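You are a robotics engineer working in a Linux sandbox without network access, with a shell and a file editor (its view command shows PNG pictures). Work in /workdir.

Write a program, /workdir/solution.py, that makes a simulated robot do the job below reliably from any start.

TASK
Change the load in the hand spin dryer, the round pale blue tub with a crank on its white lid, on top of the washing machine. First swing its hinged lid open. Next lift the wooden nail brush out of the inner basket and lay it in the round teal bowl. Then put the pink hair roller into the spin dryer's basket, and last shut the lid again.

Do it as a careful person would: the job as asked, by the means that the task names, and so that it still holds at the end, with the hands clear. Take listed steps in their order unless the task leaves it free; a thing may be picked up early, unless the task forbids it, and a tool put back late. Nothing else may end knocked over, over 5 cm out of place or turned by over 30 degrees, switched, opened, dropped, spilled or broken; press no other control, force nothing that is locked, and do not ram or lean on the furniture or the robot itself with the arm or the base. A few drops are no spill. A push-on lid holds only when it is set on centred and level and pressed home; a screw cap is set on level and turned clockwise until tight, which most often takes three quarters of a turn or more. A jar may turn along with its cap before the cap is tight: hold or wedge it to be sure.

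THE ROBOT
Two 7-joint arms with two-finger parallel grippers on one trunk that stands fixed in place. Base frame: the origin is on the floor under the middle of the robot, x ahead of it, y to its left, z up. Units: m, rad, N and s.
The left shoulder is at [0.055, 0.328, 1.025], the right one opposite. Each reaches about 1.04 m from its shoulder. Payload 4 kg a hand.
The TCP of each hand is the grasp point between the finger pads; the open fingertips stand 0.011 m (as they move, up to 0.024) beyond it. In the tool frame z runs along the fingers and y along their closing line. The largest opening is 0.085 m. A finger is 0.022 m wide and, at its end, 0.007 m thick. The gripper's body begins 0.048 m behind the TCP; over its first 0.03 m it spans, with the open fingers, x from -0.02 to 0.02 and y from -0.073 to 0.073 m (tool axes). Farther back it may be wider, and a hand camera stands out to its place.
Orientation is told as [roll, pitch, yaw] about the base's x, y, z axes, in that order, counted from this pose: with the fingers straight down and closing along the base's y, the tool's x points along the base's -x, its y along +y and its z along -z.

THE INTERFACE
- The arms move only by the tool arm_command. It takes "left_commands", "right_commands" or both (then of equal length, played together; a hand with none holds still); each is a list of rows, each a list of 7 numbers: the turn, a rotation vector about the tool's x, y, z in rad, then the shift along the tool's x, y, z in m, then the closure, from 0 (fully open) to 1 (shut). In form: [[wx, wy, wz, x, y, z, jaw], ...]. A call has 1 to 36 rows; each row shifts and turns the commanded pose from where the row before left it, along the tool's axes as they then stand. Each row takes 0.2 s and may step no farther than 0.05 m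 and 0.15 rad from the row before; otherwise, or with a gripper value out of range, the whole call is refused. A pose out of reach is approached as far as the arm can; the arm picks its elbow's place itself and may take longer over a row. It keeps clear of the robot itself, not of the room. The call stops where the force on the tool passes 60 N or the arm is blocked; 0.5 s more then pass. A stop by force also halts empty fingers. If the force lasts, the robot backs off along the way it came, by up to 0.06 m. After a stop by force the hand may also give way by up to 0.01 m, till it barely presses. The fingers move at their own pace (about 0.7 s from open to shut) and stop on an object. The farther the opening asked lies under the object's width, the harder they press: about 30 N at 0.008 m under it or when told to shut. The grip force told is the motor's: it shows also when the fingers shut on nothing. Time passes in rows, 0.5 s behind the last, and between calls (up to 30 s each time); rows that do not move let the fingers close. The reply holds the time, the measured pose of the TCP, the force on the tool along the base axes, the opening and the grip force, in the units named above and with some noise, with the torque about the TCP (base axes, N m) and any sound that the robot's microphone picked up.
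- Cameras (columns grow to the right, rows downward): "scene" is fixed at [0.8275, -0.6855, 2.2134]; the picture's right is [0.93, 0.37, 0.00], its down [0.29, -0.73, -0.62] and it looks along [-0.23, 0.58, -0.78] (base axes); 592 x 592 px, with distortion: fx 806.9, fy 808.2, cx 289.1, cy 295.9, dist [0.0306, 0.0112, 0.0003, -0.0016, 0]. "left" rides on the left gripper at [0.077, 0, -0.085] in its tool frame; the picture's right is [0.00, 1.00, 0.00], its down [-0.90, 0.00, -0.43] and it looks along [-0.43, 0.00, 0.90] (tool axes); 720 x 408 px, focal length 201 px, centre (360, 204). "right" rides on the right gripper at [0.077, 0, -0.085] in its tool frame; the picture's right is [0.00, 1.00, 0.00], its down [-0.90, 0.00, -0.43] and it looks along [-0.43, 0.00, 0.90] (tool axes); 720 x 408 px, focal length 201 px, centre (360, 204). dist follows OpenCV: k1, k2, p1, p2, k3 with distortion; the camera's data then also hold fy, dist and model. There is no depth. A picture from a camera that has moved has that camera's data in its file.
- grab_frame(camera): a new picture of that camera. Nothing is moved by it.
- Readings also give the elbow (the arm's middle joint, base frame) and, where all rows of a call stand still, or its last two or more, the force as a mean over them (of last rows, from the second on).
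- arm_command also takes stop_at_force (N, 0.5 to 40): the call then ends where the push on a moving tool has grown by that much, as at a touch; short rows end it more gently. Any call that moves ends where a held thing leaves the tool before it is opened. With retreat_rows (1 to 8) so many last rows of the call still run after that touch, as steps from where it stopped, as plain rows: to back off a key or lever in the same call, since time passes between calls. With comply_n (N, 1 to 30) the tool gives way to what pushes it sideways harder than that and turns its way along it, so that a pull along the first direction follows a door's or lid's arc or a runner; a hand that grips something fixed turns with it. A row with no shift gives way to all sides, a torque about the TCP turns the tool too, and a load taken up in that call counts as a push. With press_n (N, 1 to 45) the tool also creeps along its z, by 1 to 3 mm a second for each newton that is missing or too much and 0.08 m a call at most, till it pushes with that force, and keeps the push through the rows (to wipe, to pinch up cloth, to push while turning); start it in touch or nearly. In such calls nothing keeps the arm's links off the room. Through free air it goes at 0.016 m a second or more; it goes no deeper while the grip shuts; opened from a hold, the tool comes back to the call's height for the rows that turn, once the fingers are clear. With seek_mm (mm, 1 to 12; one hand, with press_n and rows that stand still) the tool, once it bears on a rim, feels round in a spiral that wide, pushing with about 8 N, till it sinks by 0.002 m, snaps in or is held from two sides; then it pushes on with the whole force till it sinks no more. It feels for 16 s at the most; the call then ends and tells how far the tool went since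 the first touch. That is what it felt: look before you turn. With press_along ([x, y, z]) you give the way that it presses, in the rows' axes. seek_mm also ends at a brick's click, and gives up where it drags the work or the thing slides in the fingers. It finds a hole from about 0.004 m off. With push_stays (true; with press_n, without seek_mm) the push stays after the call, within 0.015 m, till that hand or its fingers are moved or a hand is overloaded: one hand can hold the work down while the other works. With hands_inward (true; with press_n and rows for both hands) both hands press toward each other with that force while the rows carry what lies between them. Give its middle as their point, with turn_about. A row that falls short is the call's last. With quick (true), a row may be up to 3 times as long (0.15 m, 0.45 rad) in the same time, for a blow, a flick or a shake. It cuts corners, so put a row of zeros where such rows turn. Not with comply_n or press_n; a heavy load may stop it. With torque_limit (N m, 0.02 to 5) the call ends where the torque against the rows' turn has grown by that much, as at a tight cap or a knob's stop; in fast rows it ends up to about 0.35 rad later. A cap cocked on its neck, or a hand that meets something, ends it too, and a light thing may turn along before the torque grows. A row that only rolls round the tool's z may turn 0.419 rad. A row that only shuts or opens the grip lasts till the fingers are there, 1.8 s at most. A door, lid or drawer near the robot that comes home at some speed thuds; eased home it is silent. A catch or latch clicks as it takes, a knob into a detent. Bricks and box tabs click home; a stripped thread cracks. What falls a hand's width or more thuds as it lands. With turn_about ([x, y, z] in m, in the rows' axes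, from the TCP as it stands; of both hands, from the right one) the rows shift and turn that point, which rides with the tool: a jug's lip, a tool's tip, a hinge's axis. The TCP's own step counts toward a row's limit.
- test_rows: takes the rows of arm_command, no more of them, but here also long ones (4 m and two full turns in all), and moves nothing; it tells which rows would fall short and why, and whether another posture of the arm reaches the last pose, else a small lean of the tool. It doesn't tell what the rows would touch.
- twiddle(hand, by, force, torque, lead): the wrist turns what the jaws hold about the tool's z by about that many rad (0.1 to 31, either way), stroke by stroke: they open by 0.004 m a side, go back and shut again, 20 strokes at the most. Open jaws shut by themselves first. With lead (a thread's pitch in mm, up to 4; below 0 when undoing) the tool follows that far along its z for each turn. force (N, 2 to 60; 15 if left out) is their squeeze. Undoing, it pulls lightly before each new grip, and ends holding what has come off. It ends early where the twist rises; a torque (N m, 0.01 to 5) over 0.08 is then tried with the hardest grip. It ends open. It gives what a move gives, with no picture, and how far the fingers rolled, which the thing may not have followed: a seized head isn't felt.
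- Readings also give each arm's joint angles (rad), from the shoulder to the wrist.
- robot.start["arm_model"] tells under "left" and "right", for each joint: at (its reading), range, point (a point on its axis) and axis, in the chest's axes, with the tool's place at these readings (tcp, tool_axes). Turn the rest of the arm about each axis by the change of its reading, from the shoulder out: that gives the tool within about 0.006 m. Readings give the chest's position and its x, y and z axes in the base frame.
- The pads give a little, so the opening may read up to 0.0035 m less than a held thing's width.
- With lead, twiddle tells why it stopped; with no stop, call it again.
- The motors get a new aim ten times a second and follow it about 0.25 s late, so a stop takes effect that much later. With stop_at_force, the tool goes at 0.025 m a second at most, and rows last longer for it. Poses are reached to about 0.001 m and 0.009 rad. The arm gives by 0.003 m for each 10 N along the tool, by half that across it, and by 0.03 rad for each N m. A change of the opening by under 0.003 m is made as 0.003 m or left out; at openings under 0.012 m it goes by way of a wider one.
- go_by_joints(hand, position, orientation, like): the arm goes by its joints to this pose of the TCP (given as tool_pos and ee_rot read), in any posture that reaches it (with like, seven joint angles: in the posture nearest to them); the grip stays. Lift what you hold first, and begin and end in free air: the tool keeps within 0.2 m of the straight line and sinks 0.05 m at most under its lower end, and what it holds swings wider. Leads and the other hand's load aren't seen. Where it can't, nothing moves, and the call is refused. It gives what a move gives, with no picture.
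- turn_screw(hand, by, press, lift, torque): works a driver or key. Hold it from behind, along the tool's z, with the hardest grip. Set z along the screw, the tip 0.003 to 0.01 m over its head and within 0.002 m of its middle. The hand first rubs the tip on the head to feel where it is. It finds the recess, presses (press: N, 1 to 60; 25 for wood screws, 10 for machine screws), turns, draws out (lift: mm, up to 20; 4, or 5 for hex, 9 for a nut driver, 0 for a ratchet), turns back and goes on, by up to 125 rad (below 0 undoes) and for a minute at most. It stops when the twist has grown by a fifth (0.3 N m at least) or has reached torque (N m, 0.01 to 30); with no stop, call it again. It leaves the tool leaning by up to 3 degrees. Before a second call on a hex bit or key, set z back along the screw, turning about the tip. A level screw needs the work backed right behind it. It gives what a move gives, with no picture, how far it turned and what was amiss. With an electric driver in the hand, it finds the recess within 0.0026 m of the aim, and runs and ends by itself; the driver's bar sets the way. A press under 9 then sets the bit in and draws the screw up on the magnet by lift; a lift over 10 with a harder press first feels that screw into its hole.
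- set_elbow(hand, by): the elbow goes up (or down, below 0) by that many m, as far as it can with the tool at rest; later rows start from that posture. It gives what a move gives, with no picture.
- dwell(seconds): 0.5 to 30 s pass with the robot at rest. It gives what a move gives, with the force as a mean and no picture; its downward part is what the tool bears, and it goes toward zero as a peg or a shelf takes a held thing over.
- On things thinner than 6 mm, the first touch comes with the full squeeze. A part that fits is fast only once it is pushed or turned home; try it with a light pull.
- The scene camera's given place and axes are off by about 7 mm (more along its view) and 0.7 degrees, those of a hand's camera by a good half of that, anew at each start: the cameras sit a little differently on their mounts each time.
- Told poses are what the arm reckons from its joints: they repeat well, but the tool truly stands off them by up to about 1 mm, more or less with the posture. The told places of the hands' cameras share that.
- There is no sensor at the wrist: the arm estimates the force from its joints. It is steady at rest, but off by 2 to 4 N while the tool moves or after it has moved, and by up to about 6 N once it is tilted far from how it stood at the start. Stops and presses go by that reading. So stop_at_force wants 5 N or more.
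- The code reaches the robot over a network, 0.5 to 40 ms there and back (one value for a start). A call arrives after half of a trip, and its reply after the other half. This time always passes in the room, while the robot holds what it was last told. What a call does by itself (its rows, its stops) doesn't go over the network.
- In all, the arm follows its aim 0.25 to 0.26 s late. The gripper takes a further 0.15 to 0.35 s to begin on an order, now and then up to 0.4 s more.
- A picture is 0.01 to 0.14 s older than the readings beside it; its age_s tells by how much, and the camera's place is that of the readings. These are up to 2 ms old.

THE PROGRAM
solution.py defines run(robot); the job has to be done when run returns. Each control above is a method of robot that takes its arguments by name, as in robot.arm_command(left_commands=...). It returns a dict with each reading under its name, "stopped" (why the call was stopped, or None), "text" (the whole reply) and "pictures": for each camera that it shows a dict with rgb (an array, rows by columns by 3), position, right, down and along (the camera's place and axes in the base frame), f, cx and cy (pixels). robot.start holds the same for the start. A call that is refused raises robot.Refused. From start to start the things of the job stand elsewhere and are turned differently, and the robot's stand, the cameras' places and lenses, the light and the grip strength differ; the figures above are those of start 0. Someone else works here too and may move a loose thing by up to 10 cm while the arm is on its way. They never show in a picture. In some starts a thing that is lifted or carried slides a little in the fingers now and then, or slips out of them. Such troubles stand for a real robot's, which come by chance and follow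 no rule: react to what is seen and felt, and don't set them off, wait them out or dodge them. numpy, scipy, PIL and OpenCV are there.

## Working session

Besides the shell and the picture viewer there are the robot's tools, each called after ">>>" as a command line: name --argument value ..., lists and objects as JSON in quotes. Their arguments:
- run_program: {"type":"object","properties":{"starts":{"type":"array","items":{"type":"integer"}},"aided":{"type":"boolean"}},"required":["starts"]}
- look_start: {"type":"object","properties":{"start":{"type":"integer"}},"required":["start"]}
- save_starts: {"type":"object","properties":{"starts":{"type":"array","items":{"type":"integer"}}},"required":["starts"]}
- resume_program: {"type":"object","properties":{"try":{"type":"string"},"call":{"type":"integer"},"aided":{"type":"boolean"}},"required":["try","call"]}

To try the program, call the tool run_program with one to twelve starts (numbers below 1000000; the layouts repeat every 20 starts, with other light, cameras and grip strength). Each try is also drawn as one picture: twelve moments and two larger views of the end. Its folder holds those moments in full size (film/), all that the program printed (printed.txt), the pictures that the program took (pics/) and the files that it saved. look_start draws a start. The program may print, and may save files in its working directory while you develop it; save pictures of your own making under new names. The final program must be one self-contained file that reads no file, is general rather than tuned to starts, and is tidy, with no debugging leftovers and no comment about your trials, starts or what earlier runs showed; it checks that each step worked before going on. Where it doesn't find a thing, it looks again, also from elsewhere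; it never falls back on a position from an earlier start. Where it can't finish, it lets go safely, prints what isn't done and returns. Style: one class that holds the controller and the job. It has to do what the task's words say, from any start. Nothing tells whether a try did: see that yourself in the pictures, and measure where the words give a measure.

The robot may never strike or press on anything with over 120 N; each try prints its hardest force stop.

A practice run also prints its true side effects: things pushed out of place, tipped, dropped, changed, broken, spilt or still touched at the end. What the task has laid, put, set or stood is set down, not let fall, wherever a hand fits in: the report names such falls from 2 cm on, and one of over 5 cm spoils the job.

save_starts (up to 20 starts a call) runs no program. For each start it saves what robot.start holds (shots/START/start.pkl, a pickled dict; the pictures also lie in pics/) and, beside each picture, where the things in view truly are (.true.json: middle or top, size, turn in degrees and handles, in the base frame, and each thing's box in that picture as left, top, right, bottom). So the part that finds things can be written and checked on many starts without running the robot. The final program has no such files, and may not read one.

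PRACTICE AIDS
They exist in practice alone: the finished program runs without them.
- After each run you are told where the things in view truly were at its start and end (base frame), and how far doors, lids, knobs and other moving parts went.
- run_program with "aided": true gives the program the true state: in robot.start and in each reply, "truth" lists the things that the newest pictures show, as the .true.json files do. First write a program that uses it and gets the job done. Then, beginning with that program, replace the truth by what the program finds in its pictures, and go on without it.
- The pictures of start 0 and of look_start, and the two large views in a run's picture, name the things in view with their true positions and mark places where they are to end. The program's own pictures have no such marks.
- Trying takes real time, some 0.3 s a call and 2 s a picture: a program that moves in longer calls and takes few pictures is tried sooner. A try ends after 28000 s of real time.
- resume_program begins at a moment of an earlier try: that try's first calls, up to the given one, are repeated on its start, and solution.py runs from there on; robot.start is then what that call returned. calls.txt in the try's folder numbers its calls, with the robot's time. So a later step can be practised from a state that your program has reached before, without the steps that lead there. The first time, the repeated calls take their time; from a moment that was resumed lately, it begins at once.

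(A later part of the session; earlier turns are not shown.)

View /workdir/dev/m.png

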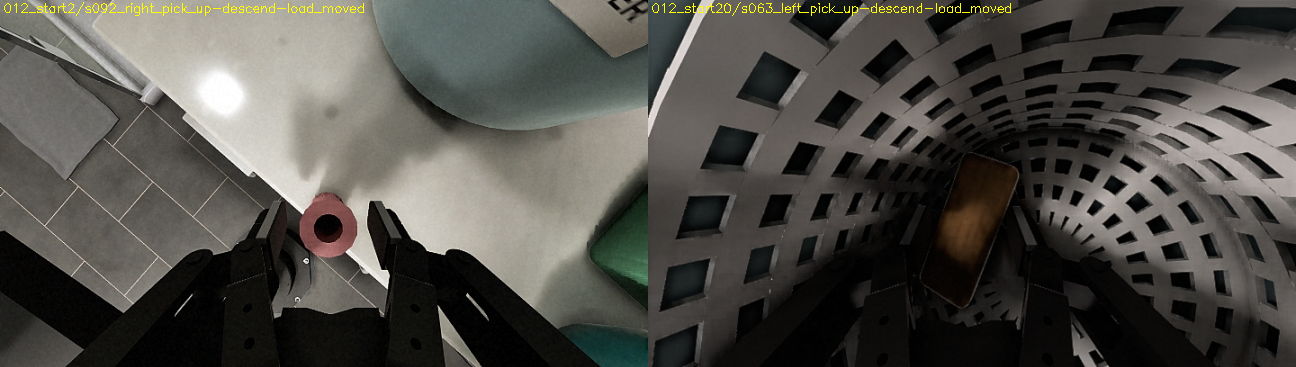

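```bash
cd /workdir; ls dev runs | head -100; cat dev/build.sh; cat dev/p_head.py
```

```text
dev:
base.py
build.sh
cam.py
e1.py
e2.py
e3.py
e4.py
grid.py
lg.sh
m.png
m0.png
m1.png
m2.png
mont.py
mount.pk
mount6.pk
off.py
p_head.py
p_job.py
p_motion.py
p_truth.py
p_vhelp.py
p_vision.py
rep.py
spy.py
summ.py
t1.py
t10.py
t2.py
t3.py
t4.py
t5.py
t6.py
t7.py
t8.py
t9.py
truthlib.py
x_slow.py

runs:
002_start3
003_start3
004_start0
004_start3
004_start8
005_start9
006_start9
007_start0
008_start0
008_start1
008_start2
008_start3
008_start4
008_start5
008_start6
008_start7
008_start8
008_start9
009_start2
009_start8
010_start8
011_start2
011_start8
012_start2
012_start20
012_start25
012_start27
#!/bin/bash
cd /workdir/dev
if [ "$1" = final ]; then cat p_head.py p_vhelp.py p_motion.py p_vision.py p_job.py > ../solution.py
else cat p_head.py p_vhelp.py p_motion.py p_vision.py p_job.py truthlib.py spy.py $@ > ../solution.py; fi
python -m py_compile ../solution.py && wc -l ../solution.py
"""Change the load of the hand spin dryer: lid open, brush to the bowl, roller in, lid shut."""

import itertools

import cv2
import numpy as np
from scipy.optimize import least_squares
from scipy.spatial import cKDTree
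from scipy.spatial.transform import Rotation

DEG = np.pi / 180
AHEAD, ACROSS, UP = np.eye(3)

# The robot (m, N).
FINGERS_DOWN = np.diag([-1.0, 1.0, -1.0])
FULL_OPENING = 0.085
HALF_FINGER = 0.011
CAMERA_AT = np.array([0.077, 0.0, -0.085])
CAMERA_SQUINT = 25.5 * DEG
HAND_LENGTH = 0.309
WRIST_NEAR, WRIST_FAR = 0.265, 0.724
TOUCH, BUMP = 6.0, 10.0
MOVED = 0.0065
UPWARD = 105 * DEG

# Where the search for things begins; all places and heights are then measured.
WORKTOP_HEIGHT = 0.85
SEARCH_X, SEARCH_Y = (0.42, 1.05), (-0.62, 0.62)

# The spin dryer. Heights count from the worktop. Places on the lid are given as
# (out from the hinge, along the hinge, above the hinge) with the lid shut.
FOOT_RADIUS, TUB_RADIUS, TUB_HEIGHT = 0.111, 0.119, 0.170
BASKET_RADIUS, BASKET_HEIGHT, BASKET_FLOOR = 0.102, 0.164, 0.042
HINGE_BACK, HINGE_HEIGHT = 0.124, 0.175
LID_RADIUS, LID_TOP = 0.122, 0.008
TAB_ROOT, TAB_END, TAB_WIDTH, TAB_BOTTOM, TAB_TOP = 0.245, 0.264, 0.050, 0.002, 0.010
SHUT = 2.5 * DEG
TUB_PROFILE = np.array([(0, 0.042), (0.084, 0.042), (0.092, 0.164), (0.112, 0.165),
                        (0.113, 0.171), (0.120, 0.171), (0.121, 0)])

# The bowl and the two loads. A load's long axis is its own x.
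BOWL_RADIUS, BOWL_HEIGHT, BOWL_FLOOR = 0.069, 0.060, 0.006
BOWL_PROFILE = np.array([(0, 0.006), (0.046, 0.006), (0.059, 0.020), (0.066, 0.060),
                         (0.070, 0.060), (0.071, 0)])
CLUTTER_HEIGHT = 0.05
BRUSH, ROLLER = "nail brush", "hair roller"
SIZE = {BRUSH: np.array([0.095, 0.038, 0.014]), ROLLER: np.array([0.064, 0.030, 0.030])}
BRISTLES = 0.015

# Range of hue (degrees), range of saturation and least brightness; two blurs (pixels).
COLOURS = {"tub": ((145, 220), (0.055, 0.38), 0.12), "bowl": ((166, 205), (0.42, 1.0), 0.04),
           "clutter": ((100, 300), (0.30, 1.0), 0.06),
           BRUSH: ((14, 52), (0.25, 1.0), 0.10), ROLLER: ((315, 368), (0.10, 1.0), 0.13)}
FINE, COARSE = 0.8, 2.2


def turn(axis, angle):
    """Rotation matrix about an axis, or a stack of them for many angles."""
    return Rotation.from_rotvec(np.asarray(angle)[..., None] * axis).as_matrix()


def attitude(heading, lean):
    """Tool axes with the fingers leaning from straight down toward a heading, camera on top."""
    return turn(UP, heading) @ turn(ACROSS, -np.asarray(lean)) @ np.diag([1.0, -1.0, -1.0])


def length(vectors):
    return np.linalg.norm(vectors, axis=-1)


def bearing(vector):
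    return np.arctan2(vector[..., 1], vector[..., 0])


def wrap(angle, period=2 * np.pi):
    return (angle + period / 2) % period - period / 2


def ring(count):
    """Level unit vectors, evenly spread."""
    return turn(UP, np.linspace(0, 2 * np.pi, count, endpoint=False)) @ AHEAD


def combinations(*values):
    """Every combination of the values, as one array for each argument."""
    return np.array(list(itertools.product(*values)), float).T


def tip_depth(opening):
    """How far the fingertips stand beyond the TCP."""
    return np.interp(opening, [0, 0.03, 0.055, 0.07, 0.085], [0.024, 0.0235, 0.0205, 0.017, 0.011])


def hand_balls(opening):
    """The gripper, its cameras and the wrist as balls (x, y, z, radius) in the tool frame."""
    tip, half = tip_depth(opening), opening / 2
    knuckle_y = np.interp(opening, [0, 0.055, 0.085], [0.057, 0.064, 0.065])
    knuckle_z = np.interp(opening, [0, 0.055, 0.085], [-0.064, -0.081, -0.091])
    balls = [(0.078, 0, -0.099, 0.021)]
    balls += [(0.062, y, -0.148, 0.022) for y in (-0.028, 0, 0.028)]
    balls += [(0, y, -0.07, 0.021) for y in (-0.018, 0, 0.018)]
    balls += [(0.03 * x, 0.03 * y, -0.108, 0.008) for x, y, _ in ring(8)]
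    balls += [(0, 0, z, 0.039) for z in np.arange(-0.125, -0.22, -0.018)]
    balls += [(0, 0, z, 0.05) for z in (-0.25, -0.28, -HAND_LENGTH)]
    balls += [(-0.052, y, z, 0.004) for y in (-0.014, 0.014) for z in (-0.086, -0.103, -0.12)]
    for x, y in itertools.product((-1, 1), repeat=2):
        balls.append((0.008 * x, (half + 0.0035) * y, tip - 0.003, 0.0035))
        balls += [(0.005 * x, (half + 0.006) * y, tip - z, 0.006) for z in (0.013, 0.024, 0.035)]
        balls += list(np.linspace((0.008 * x, (half + 0.026) * y, tip - 0.049, 0.007),
                                  (0.008 * x, knuckle_y * y, knuckle_z, 0.007), 5))
        balls += list(np.linspace((0.013 * x, (half + 0.008) * y, tip - 0.043, 0.007),
                                  (0.013 * x, 0.013 * y, -0.08, 0.007), 4, endpoint=False))
    return np.array(balls)


def distance_to_vessel(points, foot, profile):
    """Signed distance to a round vessel given by its (radius, height) profile."""
    radius, height = length(points[..., :2] - foot[:2]), points[..., 2] - foot[2]
    nearest = np.full(radius.shape, np.inf)
    for (r0, h0), (dr, dh) in zip(profile, np.diff(profile, axis=0)):
        part = np.clip(((radius - r0) * dr + (height - h0) * dh) / (dr * dr + dh * dh), 0, 1)
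        nearest = np.minimum(nearest, np.hypot(radius - r0 - part * dr, height - h0 - part * dh))
    return np.where(height < np.interp(radius, *profile.T), -nearest, nearest)


def distance_to_block(*overhangs):
    """Signed distance to a block, from how far a point lies beyond it in each direction."""
    overhangs = np.stack(overhangs, -1)
    return length(np.maximum(overhangs, 0)) + np.minimum(overhangs.max(-1), 0)


def lid_frame(dryer):
    """Hinge point and lid axes of a dryer state (x, y, worktop height, yaw, lid angle)."""
    facing = turn(UP, dryer[..., 3])
    hinge = dryer[..., :3] + facing @ [HINGE_BACK, 0, HINGE_HEIGHT]
    return hinge, facing @ turn(ACROSS, dryer[..., 4]) @ np.diag([-1.0, -1.0, 1.0])


def load_corners(kind):
    """Points that span the coloured part of a load, in its own frame."""
    half = SIZE[kind] / 2
    if kind == ROLLER:
        return np.array([(end, y, z) for end in (-1, 1) for y, z, _ in ring(24)]) * half
    rounding = 0.006
    rim = ring(16) @ turn(UP, np.pi / 16)
    rim = np.sign(rim.round(6)) * (half - rounding) + rounding * rim
    return np.vstack([rim - half * UP, rim + half * UP])
```

```bash
cd /workdir; cat dev/p_job.py
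```

```text
    # ---------------------------------------------------------------- the lid

    def at_lid(self, angle, on_lid, on_tool, lean, aside=0.0):
        """Pose that puts a point of the tool on a point of the lid, opened by an angle."""
        hinge, lid = lid_frame(np.array([*self.dryer[:4], angle]))
        axes = attitude(self.dryer[3] + aside, lean)
        return hinge + lid @ on_lid - axes @ on_tool, axes

    def under_tab(self, angle, aside):
        """Pose with the shut fingertips bearing the tab from below."""
        lean = np.interp(angle, [0, 80 * DEG], [75 * DEG, UPWARD])
        aside *= np.interp(angle, [20 * DEG, 70 * DEG], [1, 0])
        return self.at_lid(angle, [TAB_END - 0.012, 0, TAB_BOTTOM],
                           [HALF_FINGER, 0, tip_depth(0)], lean, aside)

    def round_tab(self, angle, lean):
        """Pose with the ends of the pads on the tab's two sides."""
        return self.at_lid(angle, [TAB_END - 0.007, 0, (TAB_BOTTOM + TAB_TOP) / 2],
                           [0, 0, tip_depth(TAB_WIDTH) - 0.009], lean)

    @staticmethod
    def drawn_back(pose, by):
        place, axes = pose
        return place - by * axes[:, 2], axes

    @staticmethod
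    def arc(start, end):
        return np.linspace(start, end, int(abs(end - start) / (2.5 * DEG)) + 2)

    def open_lid(self):
        """Push the lid up by its tab. The tub stands loose, so a rigid grip would drag it."""
        for _ in range(4):
            self.find_dryer()
            goal = next((angle for angle in np.arange(91, 76, -1) * DEG
                         if self.wrist_distance(*self.round_tab(angle + 4 * DEG, UPWARD)) < WRIST_FAR), 76 * DEG)
            if self.dryer[4] > goal - 5 * DEG:
                self.loads[BRUSH] = self.dryer[:3] + (BASKET_FLOOR + 0.02) * UP, np.eye(3)
                return
            start = (self.dryer[4] if self.dryer[4] > SHUT else 0) - 3 * DEG
            inward = np.sign(self.shoulder[1] - self.dryer[1] + 0.05 * np.sign(self.shoulder[1]))
            for aside in np.arange(0, 46, 9) * DEG * inward:
                place, axes = self.under_tab(start, aside)
                before = place - 0.04 * turn(UP, self.dryer[3] + aside) @ AHEAD
                if self.reachable(before, axes):
                    break
            self.set_jaws(0)
            self.travel(before, axes)
            if self.dryer_moved():
                continue
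            if self.move([(place, axes)], 0.004, stop_at_force=TOUCH):
                self.move([self.under_tab(a, aside) for a in self.arc(start, goal - 15 * DEG)])
                self.move([self.under_tab(a, aside) for a in self.arc(goal - 15 * DEG, goal)],
                          stop_at_force=BUMP)
                self.move([self.drawn_back(self.pose, 0.14)])
                self.dryer[4] = goal
            else:
                self.move([(before, axes)])
        raise RuntimeError("the lid does not open")

    def stroke_lid(self, goal, lean):
        """Pinch the tab, swing the lid down to an angle and let go; tells whether it was held."""
        self.set_jaws(TAB_WIDTH - 0.005)
        held = abs(self.width - TAB_WIDTH) < 0.004
        if held:
            # Bearing down a little keeps the loose tub from being lifted and drawn along.
            offset = self.pose[0] - self.round_tab(self.dryer[4], lean)[0] - 0.0015 * UP

            def poses(angles):
                return [(place + offset, axes) for place, axes in (self.round_tab(a, lean) for a in angles)]

            held = self.move(poses(self.arc(self.dryer[4], max(goal, min(self.dryer[4], 6 * DEG)))))
            if held and goal == 0:
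                self.move(poses([-2 * DEG]), 0.002, stop_at_force=TOUCH)
            self.dryer[4] = goal
        self.set_jaws(TAB_WIDTH + 0.022)
        return held

    def shut_lid(self):
        """Bring the lid down by its tab, taking a new hold now and then to ease the strain."""
        for _ in range(8):
            self.find_dryer()
            angle = self.dryer[4]
            if angle < SHUT:
                return
            # The lid stays put only while it is well open, so its last stretch is a single stroke.
            lean, goals = (UPWARD, np.linspace(angle, 48 * DEG, 3)[1:]) if angle > 60 * DEG else (60 * DEG, [0])
            grip = self.round_tab(angle, lean)
            self.set_jaws(TAB_WIDTH + 0.022)
            self.travel(*self.drawn_back(grip, 0.14 if angle > 60 * DEG else 0.06))
            if self.dryer_moved():
                continue
            self.move([self.drawn_back(grip, 0.05)])
            for goal in goals:
                if not (self.move([self.round_tab(self.dryer[4], lean)], 0.005, stop_at_force=TOUCH)
                        and self.stroke_lid(goal, lean)):
                    break
            self.move([self.drawn_back(self.pose, 0.07)])
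        raise RuntimeError("the lid does not shut")

    # -------------------------------------------------------------- the loads

    def plan_set_down(self, held):
        """Best pose for setting a held load down in its vessel, and its cost."""
        kind, place_in_hand, axes_in_hand = held
        vessel = self.bowl if kind == BRUSH else self.dryer[:3]
        outward = bearing(vessel - self.shoulder)
        offsets = (0,) if kind == BRUSH else (0, 0.015, 0.03, 0.045)
        tilts = (0, -6, 6, -12, 12, -24, 24)
        aside, tilt, offset, upright = combinations(np.arange(-75, 76, 15) * DEG, np.array(tilts) * DEG,
                                                    offsets, (0,) if kind == BRUSH else (0, 1))
        level = np.arctan2(axes_in_hand[2, 0], axes_in_hand[0, 0]) + upright * np.pi / 2
        lean = wrap(level - 25 * DEG, np.pi) + 25 * DEG + tilt
        axes = attitude(outward + aside, lean)
        depth = -(load_corners(kind) @ (axes @ axes_in_hand)[:, 2].T).min(0)
        depth += BRISTLES if kind == BRUSH else 0
        middles = vessel + offset[:, None] * (turn(UP, outward) @ AHEAD)
        middles[:, 2] = self.floor_under(vessel) + depth
        places = middles - axes @ place_in_hand
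        gaps = self.descent_clearance(places, axes, SIZE[kind][1] + 0.012, kind)
        cost = self.tightness(gaps) + 0.1 * abs(aside) + 12 * tilt ** 2 + 3 * offset
        best = np.argmin(cost)
        return (places[best], axes[best]), cost[best]

    @staticmethod
    def tightness(gaps):
        return (np.maximum(0.014 - gaps, 0) / 0.008) ** 2

    def grasp_choices(self, kind):
        """Tool poses that take a load from above, with a cost for each."""
        middle, own = self.loads[kind]
        outward = bearing(middle - self.shoulder)
        if abs(own[2, 0]) > 0.8:
            aside, lean, sink = combinations(np.arange(-90, 91, 15) * DEG, np.arange(5, 61, 5) * DEG,
                                             (0.016, 0.010))
            axes = attitude(outward + aside, lean)
            spots = middle + np.outer(SIZE[kind][0] / 2 - sink, own[:, 0] * np.sign(own[2, 0]))
            cost = 0.15 * abs(aside) + 0.5 * abs(lean - 20 * DEG) + 50 * (0.016 - sink)
            return spots - 0.008 * axes[..., 2], axes, cost
        heading = outward + wrap(bearing(own[:, 0]) - outward, np.pi)
        along = own[:, 0] * np.sign(np.cos(bearing(own[:, 0]) - heading))
        lean, offset, cant, skew = combinations(
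            np.arange(-16, 49, 4) * DEG, np.linspace(-0.36, 0.36, 9) * SIZE[kind][0],
            np.array([0, -10, 10, -20, 20]) * DEG, np.array([0, -20, 20]) * DEG)
        axes = turn(turn(UP, heading) @ AHEAD, cant) @ attitude(heading + skew, lean)
        spots = middle + np.outer(offset, along)
        spots[:, 2] = np.maximum(spots[:, 2], self.floor_under(middle) + 0.018)
        cost = 0.5 * abs(lean - 15 * DEG) + 12 * abs(offset) + 4 * abs(cant) + 5 * abs(skew)
        return spots - 0.013 * axes[..., 2], axes, cost

    def plan_grasp(self, kind):
        """The grasp and jaw opening that suit both the load's place and its vessel."""
        middle, own = self.loads[kind]
        places, axes, wish = self.grasp_choices(kind)
        plans = []
        for spare, penalty in ((0.026, 0), (0.014, 0.4)):
            opening = SIZE[kind][1] + spare
            gaps = self.descent_clearance(places, axes, opening, kind)
            cost = wish + penalty + self.tightness(gaps)
            for i in np.argsort(cost)[:15]:
                if gaps[i] > -0.004:
                    held = kind, (middle - places[i]) @ axes[i], axes[i].T @ own
                    plans.append((cost[i] + 0.5 * self.plan_set_down(held)[1], i, opening))
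        if not plans:
            raise RuntimeError(f"the hand does not fit round the {kind}")
        _, best, opening = min(plans)
        return (places[best], axes[best]), opening

    def holds(self):
        return self.width > 0.015 and self.reading[self.hand + "_gripper_force"] > 4

    def rise(self):
        """Go straight up till the fingers and their load are over the rim around them."""
        place = self.pose[0]
        in_tub = length(place[:2] - self.dryer[:2]) < TUB_RADIUS
        level = self.worktop + (TUB_HEIGHT if in_tub else BOWL_HEIGHT) + 0.065
        if place[2] < level:
            self.shift((level - place[2]) * UP, step=0.012)

    def descend(self, pose, heights, name, moved):
        """Come down on a pose in stages, and look at each whether the thing aimed at has moved."""
        place, axes = pose
        # A place that two measurements in a row agree on outweighs these half-hidden glimpses.
        confirmed = self.last_aim is not None and length(place - self.last_aim) < MOVED / 2
        self.last_aim = None
        self.travel(place + heights[0] * UP, axes)
        for height in heights:
            if height < heights[0]:
                self.move([(place + height * UP, axes)], 0.005, stop_at_force=TOUCH)
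            if length(self.pose[0] - place - height * UP) > 0.012:
                raise RuntimeError(f"the hand was stopped on its way down to the {name}")
            if not confirmed and moved():
                self.last_aim = place
                raise RuntimeError(f"the {name} has moved")

    def pick_up(self, kind):
        grasp, opening = self.plan_grasp(kind)
        self.set_jaws(opening)
        self.descend(grasp, (0.07, 0.04, 0), kind, lambda: self.load_moved(kind))
        self.set_jaws(0.018)
        if not self.holds():
            raise RuntimeError(f"the fingers missed the {kind}")
        middle, own = self.loads.pop(kind)
        place, axes = self.picked_at = self.pose
        # The pads centre the load and turn it square to themselves.
        along = own[:, 0] @ axes
        self.held = (kind, (middle - place) @ axes * [1, 0, 1],
                     turn(ACROSS, -np.arctan2(along[2], along[0])))
        self.rise()

    def check_hold(self):
        if not self.holds():
            raise RuntimeError(f"the {self.held[0]} slipped out of the fingers")

    def set_down(self, kind):
        self.check_hold()
        pose, _ = self.plan_set_down(self.held)
        if kind == BRUSH:
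            self.descend(pose, (0.10, 0.065, 0.025), "bowl", self.bowl_moved)
        else:
            self.descend(pose, (0.16, 0.10, 0.025), "spin dryer", self.dryer_moved)
        self.check_hold()
        self.lower_to_touch(pose)

    def lower_to_touch(self, pose):
        self.move([(pose[0] - 0.012 * UP, pose[1])], 0.0015, stop_at_force=TOUCH)
        self.let_go()

    def let_go(self):
        if self.held is not None:
            place = self.pose[0]
            self.loads[self.held[0]] = np.array([*place[:2], self.floor_under(place) + 0.025]), np.eye(3)
            self.held = None
        self.set_jaws(self.width + 0.014)
        self.rise()

    def arrived(self, kind):
        """Whether a load lies in its vessel, as both were last seen."""
        middle = self.loads[kind][0]
        vessel, radius, rim = ((self.bowl, BOWL_RADIUS - 0.025, BOWL_HEIGHT) if kind == BRUSH else
                               (self.dryer, BASKET_RADIUS - 0.008, BASKET_HEIGHT - 0.04))
        return length(middle[:2] - vessel[:2]) < radius and middle[2] < self.worktop + rim

    def transfer(self, kind):
        """Bring a load to its vessel, starting over from wherever it is after any mishap."""
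        for _ in range(10):
            try:
                if kind == BRUSH:
                    self.find_bowl()
                elif self.held is not None:
                    self.find_dryer()
                if self.held is None:
                    self.find_load(kind)
                    if self.arrived(kind):
                        return
                    self.pick_up(kind)
                self.set_down(kind)
            except RuntimeError as trouble:
                print(f"Trying again: {trouble}.")
                if self.held is not None and self.holds():
                    self.rise()
                else:
                    self.let_go()
        raise RuntimeError(f"the {kind} could not be brought to its place")

    # ---------------------------------------------------------------- the job

    def choose_hand(self):
        """Work with the arm that has the shorter way to the dryer and the bowl."""
        views = [self.develop(picture, name) for name, picture in self.robot.start["pictures"].items()]
        self.dryer, self.bowl = [next(iter(spot(*views)), None) for spot in (self.spot_dryer, self.spot_bowl)]
        places = np.array([thing[:3] for thing in (self.dryer, self.bowl) if thing is not None])
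        if len(places):
            self.hand = min(self.shoulders, key=lambda hand: length(places - self.shoulders[hand]).max())

    def withdraw(self):
        """Put back whatever is still in the hand and take the hand clear."""
        if self.held is not None and self.holds():
            self.descend(self.picked_at, (0.16, 0.025), "load's old place", lambda: False)
            self.lower_to_touch(self.picked_at)
        self.travel(*self.waiting_pose(0.42))

    def run(self):
        steps = [("open the lid", self.open_lid),
                 ("lay the nail brush in the bowl", lambda: self.transfer(BRUSH)),
                 ("put the hair roller into the basket", lambda: self.transfer(ROLLER)),
                 ("shut the lid", self.shut_lid)]
        try:
            self.choose_hand()
            self.take_posture()
            self.calibrate_camera()
            while steps:
                steps[0][1]()
                print(f"Done: {steps.pop(0)[0]}.")
        except (RuntimeError, self.robot.Refused) as trouble:
            print(f"Giving up: {trouble}. Not done: {', '.join(name for name, _ in steps)}.")
        try:
            self.withdraw()
        except (RuntimeError, self.robot.Refused) as trouble:
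            print(f"The hand is not back at rest: {trouble}.")


def run(robot):
    SpinDryerJob(robot).run()
```

```bash
cd /workdir; cat dev/p_motion.py dev/p_vision.py
```

```text
class SpinDryerJob:
    """Controller and job. A pose is (position, axes); a step that fails raises RuntimeError."""

    def __init__(self, robot):
        self.robot = robot
        self.reading = robot.start
        self.shoulders = {hand: np.add(robot.start["chest position"], model["point"][1])
                          for hand, model in robot.start["arm_model"].items()}
        self.hand = "left"
        self.opening = FULL_OPENING
        self.mount_error = np.zeros(6)
        self.scene_error = np.zeros(3)
        self.dryer = None
        self.bowl = None
        self.clutter = None
        self.loads = {}
        self.held = None
        self.picked_at = None
        self.last_aim = None

    # ---------------------------------------------------------------- the arm

    def pose_of(self, hand):
        axes = Rotation.from_euler("xyz", self.reading[hand + "_ee_rot"]).as_matrix()
        return np.array(self.reading[hand + "_tool_pos"]), axes @ FINGERS_DOWN

    @property
    def pose(self):
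        return self.pose_of(self.hand)

    @property
    def width(self):
        return self.reading[self.hand + "_grip_width"]

    @property
    def shoulder(self):
        return self.shoulders[self.hand]

    @property
    def worktop(self):
        return WORKTOP_HEIGHT if self.dryer is None else self.dryer[2]

    def play(self, steps, **options):
        """Send rows at the present opening; tells whether they ran to their end."""
        closure = float(np.clip(1 - self.opening / FULL_OPENING, 0, 1))
        rows = [[*map(float, step), closure] for step in steps]
        for first in range(0, len(rows), 36):
            command = {self.hand + "_commands": rows[first:first + 36]}
            self.reading = self.robot.arm_command(**command, **options)
            if self.reading["stopped"]:
                return False
        return True

    def set_jaws(self, opening):
        self.opening = min(opening, FULL_OPENING)
        self.play(np.zeros((1, 6)))

    def path(self, waypoints, step):
        """Close-set poses from the present one through the waypoints, all within reach."""
        places, axes = [[part] for part in self.pose]
        for place, aim in waypoints:
            swing = Rotation.from_matrix(aim @ axes[-1].T).as_rotvec()
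            count = int(max(length(place - places[-1]) / step, length(swing) / 0.1)) + 1
            parts = np.arange(1, count + 1) / count
            places += list(places[-1] + parts[:, None] * (place - places[-1]))
            axes += list(turn(swing, parts) @ axes[-1])
        places = np.array(places[1:])
        return places, self.leaned_into_reach(places, np.array(axes[1:]))

    def move(self, waypoints, step=0.025, **options):
        """Go straight through the waypoints; tells whether nothing stopped the hand."""
        place, axes = self.pose
        steps = []
        for next_place, next_axes in zip(*self.path(waypoints, step)):
            swing = Rotation.from_matrix(axes.T @ next_axes).as_rotvec()
            swing *= 0.145 / max(length(swing), 0.145)
            steps.append([*swing, *(next_place - place) @ axes])
            place, axes = next_place, axes @ turn(swing, 1.0)
        return self.play(steps, **options)

    def shift(self, by, **options):
        place, axes = self.pose
        return self.move([(place + by, axes)], **options)

    def travel(self, place, axes, within=0.01):
        """Go to a pose through free air, by the lowest way that keeps clear of everything."""
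        self.raise_elbow()
        here, now = self.pose
        ways = [[(place, axes)]]
        for back, height in itertools.product((0, 0.1, 0.2), (0, 0.14, 0.19, 0.23, 0.27, 0.32)):
            level = max(self.worktop + height, min(here[2], place[2]))
            over = [np.array([*p[:2], max(p[2], level)]) for p in (here, place)]
            middle = (over[0] + over[1]) / 2 - back * AHEAD
            half_turned = Rotation.from_matrix([now, axes]).mean().as_matrix()
            ways.append([(over[0], now), (middle, half_turned), (over[1], axes), (place, axes)])
        ends = np.array([here, place])
        at_ends = self.clearance(ends, self.leaned_into_reach(ends, np.array([now, axes])))

        def shortfall(way):
            places, turned = self.path(way, 0.012)
            wanted = np.min(at_ends - 0.004 + 0.3 * length((places[:, None] - ends)[..., :2]), 1)
            tight = np.minimum(wanted, 0.03) - self.clearance(places, turned)
            return max(0, tight.max(), WRIST_NEAR - self.wrist_distance(places, turned).min())

        way = min(ways, key=shortfall)
        if shortfall(way) > 0.02:
            raise RuntimeError("there is no clear way for the hand")
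        if not self.move(way) or length(self.pose[0] - place) > within:
            raise RuntimeError("the hand did not get where it was sent")

    def raise_elbow(self):
        """Bring the elbow back up if it has swung out to a side."""
        place, axes = self.pose
        sideways = np.cross(UP, place - HAND_LENGTH * axes[:, 2] - self.shoulder)
        if abs((self.reading[self.hand + "_elbow"] - self.shoulder) @ sideways) > 0.12 * length(sideways):
            self.reading = self.robot.set_elbow(hand=self.hand, by=0.3)

    def waiting_pose(self, ahead):
        side = np.sign(self.shoulder[1])
        return self.shoulder + [ahead, -0.1 * side, 0.2], attitude(-10 * DEG * side, 35 * DEG)

    def take_posture(self):
        """Bring the hand over the machine, camera on top, with the elbow up and ahead of the shoulder."""
        place, axes = self.waiting_pose(0.58)
        orientation = Rotation.from_matrix(axes @ FINGERS_DOWN).as_euler("xyz")
        for posture in ({"like": [0, 0.25, 0, 1.2, 0, 1.1, 0]}, {}):
            try:
                self.reading = self.robot.go_by_joints(hand=self.hand, position=place.tolist(),
                                                       orientation=orientation.tolist(), **posture)
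                return
            except self.robot.Refused:
                continue
        self.move([(place, axes)])

    # ------------------------------------------------------ reach and clearance

    def wrist_distance(self, places, axes):
        return length(places - HAND_LENGTH * axes[..., 2] - self.shoulder)

    def leaned_into_reach(self, places, axes):
        """The axes, tipped toward the shoulder as little as the arm's length demands."""
        span = length(places - self.shoulder)
        outward = (places - self.shoulder) / span[..., None]
        allowed = (span ** 2 + HAND_LENGTH ** 2 - WRIST_FAR ** 2) / (2 * span * HAND_LENGTH)
        actual = np.sum(outward * axes[..., 2], -1)
        excess = np.arccos(np.clip(actual, -1, 1)) - np.arccos(np.clip(allowed, -1, 1))
        about = np.cross(axes[..., 2], outward)
        return turn(about, np.maximum(excess, 0) / (length(about) + 1e-9)) @ axes

    def reachable(self, places, axes):
        distance = self.wrist_distance(places, axes)
        return (distance > WRIST_NEAR + 0.02) & (distance < WRIST_FAR + 1e-6)

    def free_space(self, points, without=None):
        """Distance of points from everything known to stand about, but for one load."""
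        gaps = [points[..., 2] - self.worktop]
        if self.dryer is not None:
            gaps.append(distance_to_vessel(points, self.dryer[:3], TUB_PROFILE))
            hinge, axes = lid_frame(self.dryer)
            out, along, above = np.moveaxis((points - hinge) @ axes, -1, 0)
            radius = np.hypot(out - HINGE_BACK, along)
            thick = np.maximum(-above, above - TAB_TOP)
            gaps.append(distance_to_block(radius - LID_RADIUS, thick))
            gaps.append(distance_to_block(np.maximum(TAB_ROOT - out, out - TAB_END),
                                          abs(along) - TAB_WIDTH / 2, thick))
            gaps.append(distance_to_block(radius - 0.075, abs(above - 0.035) - 0.03))
            # Behind the dryer's middle only the room that the lid sweeps counts as free.
            swept = np.minimum(hinge[2] + TAB_END - points[..., 2], LID_RADIUS + 0.03 - abs(along))
            gaps.append(distance_to_block(self.dryer[0] + 0.02 - points[..., 0], swept))
        if self.bowl is not None:
            gaps.append(distance_to_vessel(points, self.bowl, BOWL_PROFILE))
        if self.clutter is not None:
            above = points[..., 2] - self.worktop - CLUTTER_HEIGHT
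            beside = np.zeros(above.shape)
            beside[above < 0.05] = self.clutter.query(points[above < 0.05][:, :2])[0] - 0.004
            gaps.append(distance_to_block(beside, above))
        for kind, (place, axes) in self.loads.items():
            if kind != without:
                beyond = abs((points - place) @ axes) - SIZE[kind] / 2
                gaps.append(distance_to_block(*np.moveaxis(beyond, -1, 0)))
        return np.min(gaps, 0)

    def held_balls(self):
        """The load in the hand as balls in the tool frame."""
        if self.held is None:
            return np.zeros((0, 4))
        kind, place, axes = self.held
        reach, radius = SIZE[kind][0] / 2 - 0.008, SIZE[kind][1] / 2 + 0.005
        return np.array([(*place + t * axes[:, 0], radius) for t in np.linspace(-reach, reach, 7)])

    def clearance(self, places, axes, opening=None, without=None):
        """Least gap of the hand at each pose; with an opening given, of the bare hand."""
        if opening is None:
            balls = np.vstack([hand_balls(self.width), self.held_balls()])
        else:
            balls = hand_balls(opening)
        points = places[:, None] + balls[:, :3] @ axes.transpose(0, 2, 1)
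        return (self.free_space(points, without) - balls[:, 3]).min(1)

    def descent_clearance(self, places, axes, opening, kind):
        """Least gap on the way straight down to each pose, or -1 where it is out of reach."""
        gaps = np.where(self.reachable(places, axes), 1.0, -1.0)
        for height in (0, 0.015, 0.04, 0.08, 0.13):
            live = gaps > -0.01
            if live.any():
                raised = places[live] + height * UP
                leaned = self.leaned_into_reach(raised, axes[live])
                gaps[live] = np.minimum(gaps[live], self.clearance(raised, leaned, opening, kind))
        return gaps

    def floor_under(self, place):
        if length(place[:2] - self.dryer[:2]) < BASKET_RADIUS:
            return self.worktop + BASKET_FLOOR
        if self.bowl is not None and length(place[:2] - self.bowl[:2]) < BOWL_RADIUS - 0.01:
            return self.worktop + BOWL_FLOOR
        return self.worktop

    def look_at(self, target, distance, tilt, heading, extent=0.0):
        """Picture of a point from the free pose nearest to the wished one.

        The tilt counts from straight down. With an extent, a patch of that radius must be in sight.
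        """
        farther, steeper, aside = combinations(np.arange(0, 0.17, 0.04), np.arange(-40, 41, 8) * DEG,
                                               np.arange(-60, 61, 15) * DEG)
        sight = attitude(heading + aside, tilt + steeper)[..., 2]
        axes = attitude(heading + aside, tilt + steeper + CAMERA_SQUINT)
        eyes = target - (distance + farther)[:, None] * sight
        places = eyes - axes @ CAMERA_AT
        cost = 4 * farther + abs(steeper) + 0.5 * abs(aside) + 20 * ~self.reachable(places, axes)
        cost += 200 * np.maximum(0.035 - self.clearance(places, axes), 0)
        if extent:
            patch = target + extent * ring(6)
            parts = np.linspace(0.05, 0.9, 30)[:, None, None, None]
            lines = patch + parts * (eyes[:, None] - patch)
            cost += 3 * (self.free_space(lines).min(0) < 0.002).mean(1)
        best = np.argmin(cost)
        self.travel(places[best], axes[best], within=0.1)
        return self.snap()

    # ----------------------------------------------------------------- seeing

    def develop(self, picture, camera):
        """A picture with its colour cast taken out and the hand's own parts marked as not clear."""
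        image = np.float32(picture["rgb"]) / 255
        greys = cv2.blur(image, (3, 3))[::3, ::3].reshape(-1, 3)
        greys = greys[(greys.max(1) < 0.97) & (greys.min(1) > 0.6 * greys.max(1))]
        greys = greys[greys.sum(1) >= np.percentile(greys.sum(1), 60)]
        white = np.median(greys / greys.mean(1, keepdims=True), 0)
        image = np.minimum(image / white, 1 / white.max())
        view = {
            "eye": np.array(picture["position"]),
            "axes": np.array([picture["right"], picture["down"], picture["along"]]),
            "lens": np.array([[picture["f"], 0, picture["cx"] - 0.5],
                              [0, picture.get("fy", picture["f"]), picture["cy"] - 0.5], [0, 0, 1]]),
            "dist": np.array(picture.get("dist", np.zeros(5)), float),
            "blurred": {blur: cv2.GaussianBlur(image, (0, 0), blur) for blur in (FINE, COARSE)},
            "clear": np.ones(image.shape[:2], np.float32),
        }
        view["hsv"] = cv2.cvtColor(view["blurred"][FINE], cv2.COLOR_RGB2HSV)
        if camera == "scene":
            view["eye"] += self.scene_error
        else:
            place, axes = view["tool"] = self.pose_of(camera)
            swing = turn(axes @ self.mount_error[3:], 1.0)
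            view["eye"] = place + swing @ (view["eye"] - place) + axes @ self.mount_error[:3]
            view["axes"] = view["axes"] @ swing.T
            balls = np.vstack([hand_balls(self.reading[camera + "_grip_width"]), self.held_balls()])
            for ball in balls[(balls[:, 2] > -0.095) & (balls[:, 0] < 0.06)]:
                rim = place + axes @ ball[:3] + (ball[3] + 0.005) * ring(12) @ view["axes"]
                cv2.fillConvexPoly(view["clear"], np.int32(project(view, rim)), 0)
        return view

    def snap(self, camera=None):
        camera = camera or self.hand
        reply = self.robot.grab_frame(camera=camera)
        self.reading = {**self.reading, **reply}
        return self.develop(reply["pictures"][camera], camera)

    def calibrate_camera(self):
        """Measure how the hand camera sits: its place by the pads, its turn by swinging about it."""
        def by_pads(error):
            for blur, spread in ((COARSE, 0.004), (FINE, 0.001)):
                error, score = maximise(lambda errors: pad_likeness(views, errors, blur),
                                        error, [spread] * 3 + [0] * 3, 8)
            return error, score

        views = [self.snap()]
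        error, _ = by_pads(np.zeros(6))
        place, axes = self.pose
        lens = CAMERA_AT + error[:3]
        for swing in ([0, -0.2, 0.45], [0, -0.2, -0.45]):
            turned = turn(np.array(swing), 1.0) @ axes
            self.move([(place + (axes - turned) @ lens, turned)])
            views.append(self.snap())
        points = worktop_grid(self.worktop, 0.014)
        points = points[np.all([sample(view["clear"], project(view, points[None]))[0] for view in views], 0)]
        error, _ = maximise(lambda errors: view_agreement(views, points, errors),
                            by_pads(error)[0], [0] * 3 + [0.5 * DEG] * 3, 7)
        error, score = by_pads(error)
        if score > 0.4:
            self.mount_error = error

    def search(self, name, hint, spot, measure):
        """Measure a thing near a hint, or else wherever it is spotted from ever new places."""
        def guesses():
            if hint is not None:
                yield hint
            yield from spot(self.snap("scene"))
            self.travel(*self.waiting_pose(0.42))
            for camera in (self.hand, "scene"):
                yield from spot(self.snap(camera))
            for x, y in itertools.product((0.58, 0.72), (0.35, 0.1, -0.15)):
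                target = np.array([x, y * np.sign(self.shoulder[1]), self.worktop])
                yield from spot(self.look_at(target, 0.4, 15 * DEG, bearing(target - self.shoulder)))

        if self.held is None and self.opening < FULL_OPENING:
            self.set_jaws(FULL_OPENING)
        if not any(map(measure, guesses())):
            raise RuntimeError(f"the {name} is nowhere to be seen")

    def spot_dryer(self, *views):
        """Rough states at which the dryer shows: one or none."""
        feet = worktop_grid(self.worktop, 0.012)
        scores = sum(tub_likeness(view, feet) for view in views)
        turned = (0, 0) if self.dryer is None else self.dryer[3:]
        return [np.array([*feet[np.argmax(scores)], *turned])] if scores.max() > 0.25 else []

    def measure_dryer(self, guess):
        """Fit the dryer to two close pictures, and to new ones if those were badly aimed."""
        self.dryer = guess
        for _ in range(3):
            hinge, lid = lid_frame(self.dryer)
            mouth = self.dryer[:3] + TUB_HEIGHT * UP
            if self.dryer[4] < 20 * DEG:
                aims = (mouth, 0.27, 15 * DEG), (hinge + TAB_ROOT * lid[:, 0], 0.2, 50 * DEG)
            else:
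                aims = (hinge + 0.15 * lid[:, 0], 0.3, 70 * DEG), (mouth, 0.25, 35 * DEG)
            views = [self.look_at(*aim, self.dryer[3]) for aim in aims]
            state, score = max((fit_dryer(views, start) for start in [self.dryer, *self.spot_dryer(*views)]),
                               key=lambda fit: fit[1])
            if score < 0.36:
                return False
            change, self.dryer = state - self.dryer, state
            if length(change[:3]) < 0.04 and length(change[3:]) < 20 * DEG:
                break
        return True

    def find_dryer(self):
        self.search("spin dryer", self.dryer, self.spot_dryer, self.measure_dryer)

    def dryer_moved(self):
        view = self.snap()
        shift = drift(lambda states: dryer_likeness([view], states, COARSE), self.dryer, 0.004)
        self.dryer = self.dryer + shift
        return length(shift) > MOVED

    def spot_bowl(self, *views):
        """Rough foot points at which the bowl shows: one or none."""
        feet = worktop_grid(self.worktop, 0.01)
        scores = sum(bowl_likeness(view, feet, 0.012) for view in views)
        return [feet[np.argmax(scores)]] if scores.max() > 0.45 else []

    def measure_bowl(self, guess):
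        """Fit the bowl's rim from above, and line the scene camera up on it."""
        self.bowl = guess
        view = self.look_at(guess + BOWL_HEIGHT * UP, 0.24, 0, bearing(guess - self.shoulder))
        for rough in self.spot_bowl(view):
            self.bowl, _ = fit_bowl(view, rough)
            in_scene, score = fit_bowl(self.snap("scene"), self.bowl)
            if score > 0.3:
                self.scene_error += self.bowl - in_scene
            return True
        return False

    def find_bowl(self):
        self.search("bowl", self.bowl, self.spot_bowl, self.measure_bowl)

    def bowl_moved(self):
        views = self.snap(), self.snap("scene")
        shift = drift(lambda feet: sum(bowl_likeness(view, feet, 0.004) for view in views), self.bowl, 0.003)
        self.bowl = self.bowl + shift
        return length(shift) > MOVED

    def load_patches(self, view, kind, near):
        """Patches of a load's colour and size about the dryer, as (place, pixels), nearest first."""
        found = []
        for patch in colour_patches(view, kind):
            place = on_level(view, patch.mean(0), self.worktop + BASKET_FLOOR + 0.025)
            if length(place[:2] - self.dryer[:2]) > BASKET_RADIUS:
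                place = on_level(view, patch.mean(0), self.worktop + 0.025)
            ray, (ahead, aside) = place - view["eye"], place[:2] - self.dryer[:2]
            area = len(patch) * (ray @ view["axes"][2]) ** 3 / length(ray) / view["lens"][0, 0] ** 2
            if 0.15 < area / np.prod(SIZE[kind][:2]) < 2.5 and -0.4 < ahead < 0.15 and abs(aside) < 0.65:
                found.append((place, patch))
        return sorted(found, key=lambda pair: length(pair[0] - near))

    def measure_load(self, kind, guess):
        """Fit a load to pictures from two sides; tells whether one lies near the guess."""
        sightings = []
        for count, (tilt, aside) in enumerate(np.array([(0, 0), (25, 30), (20, -30), (5, 15)]) * DEG):
            if count > 1 and not sightings:
                break
            view = self.look_at(guess, 0.22, tilt, bearing(guess - self.shoulder) + aside, 0.04)
            seen = self.load_patches(view, kind, guess)
            if not seen or length(seen[0][0] - guess) > 0.2:
                continue
            guess, patch = seen[0]
            sightings.append((view, patch))
            if len(sightings) > 1:
                (middle, axes), misfit = fit_load(kind, sightings[-2:], guess)
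                if misfit < 2 and -0.01 < middle[2] - self.floor_under(middle) < 0.09:
                    self.loads[kind] = self.at_rest(kind, middle, axes)
                    self.note_clutter([view for view, _ in sightings])
                    return True
        return False

    def at_rest(self, kind, middle, axes):
        """A fitted pose, set level on the floor under it where it nearly is so."""
        upward = axes[:, np.argmax(abs(axes[2]))]
        about = np.cross(upward * np.sign(upward[2]), UP)
        level = turn(about, 1.0) @ axes
        height = self.floor_under(middle) + abs(level[2]) @ (SIZE[kind] / 2 + (kind == BRUSH) * BRISTLES * UP)
        if length(about) < 0.35 and abs(middle[2] - height) < (0.01 if kind == BRUSH else 0.016):
            return np.array([*middle[:2], height]), level
        return middle, axes

    def note_clutter(self, views):
        """Mark where other coloured things stand on the worktop, by all the views."""
        points = worktop_grid(self.worktop + CLUTTER_HEIGHT - 0.005, 0.005)
        points = points[(length((points - self.dryer[:3])[:, :2]) > TUB_RADIUS + 0.02)
                        & (length((points - self.bowl)[:, :2]) > BOWL_RADIUS + 0.012)]
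        for view in views:
            mask = cv2.morphologyEx(np.uint8(colour_mask(view, "clutter")), cv2.MORPH_OPEN, np.ones((7, 7)))
            if len(points):
                points = points[sample(mask, project(view, points[None]))[0] > 0.5]
        self.clutter = cKDTree(points[:, :2]) if len(points) else None

    def find_load(self, kind):
        hint = self.loads.pop(kind, [None])[0]
        near = self.dryer[:3] if hint is None else hint
        self.search(kind, hint, lambda view: [place for place, _ in self.load_patches(view, kind, near)[:2]],
                    lambda guess: self.measure_load(kind, guess))

    def load_moved(self, kind):
        view, (middle, axes) = self.snap(), self.loads[kind]
        shift = drift(lambda middles: load_likeness(view, kind, axes, middles), middle, 0.0025)
        self.loads[kind] = middle + shift, axes
        return length(shift) > MOVED or load_likeness(view, kind, axes, (middle + shift)[None])[0] < 0.1
```

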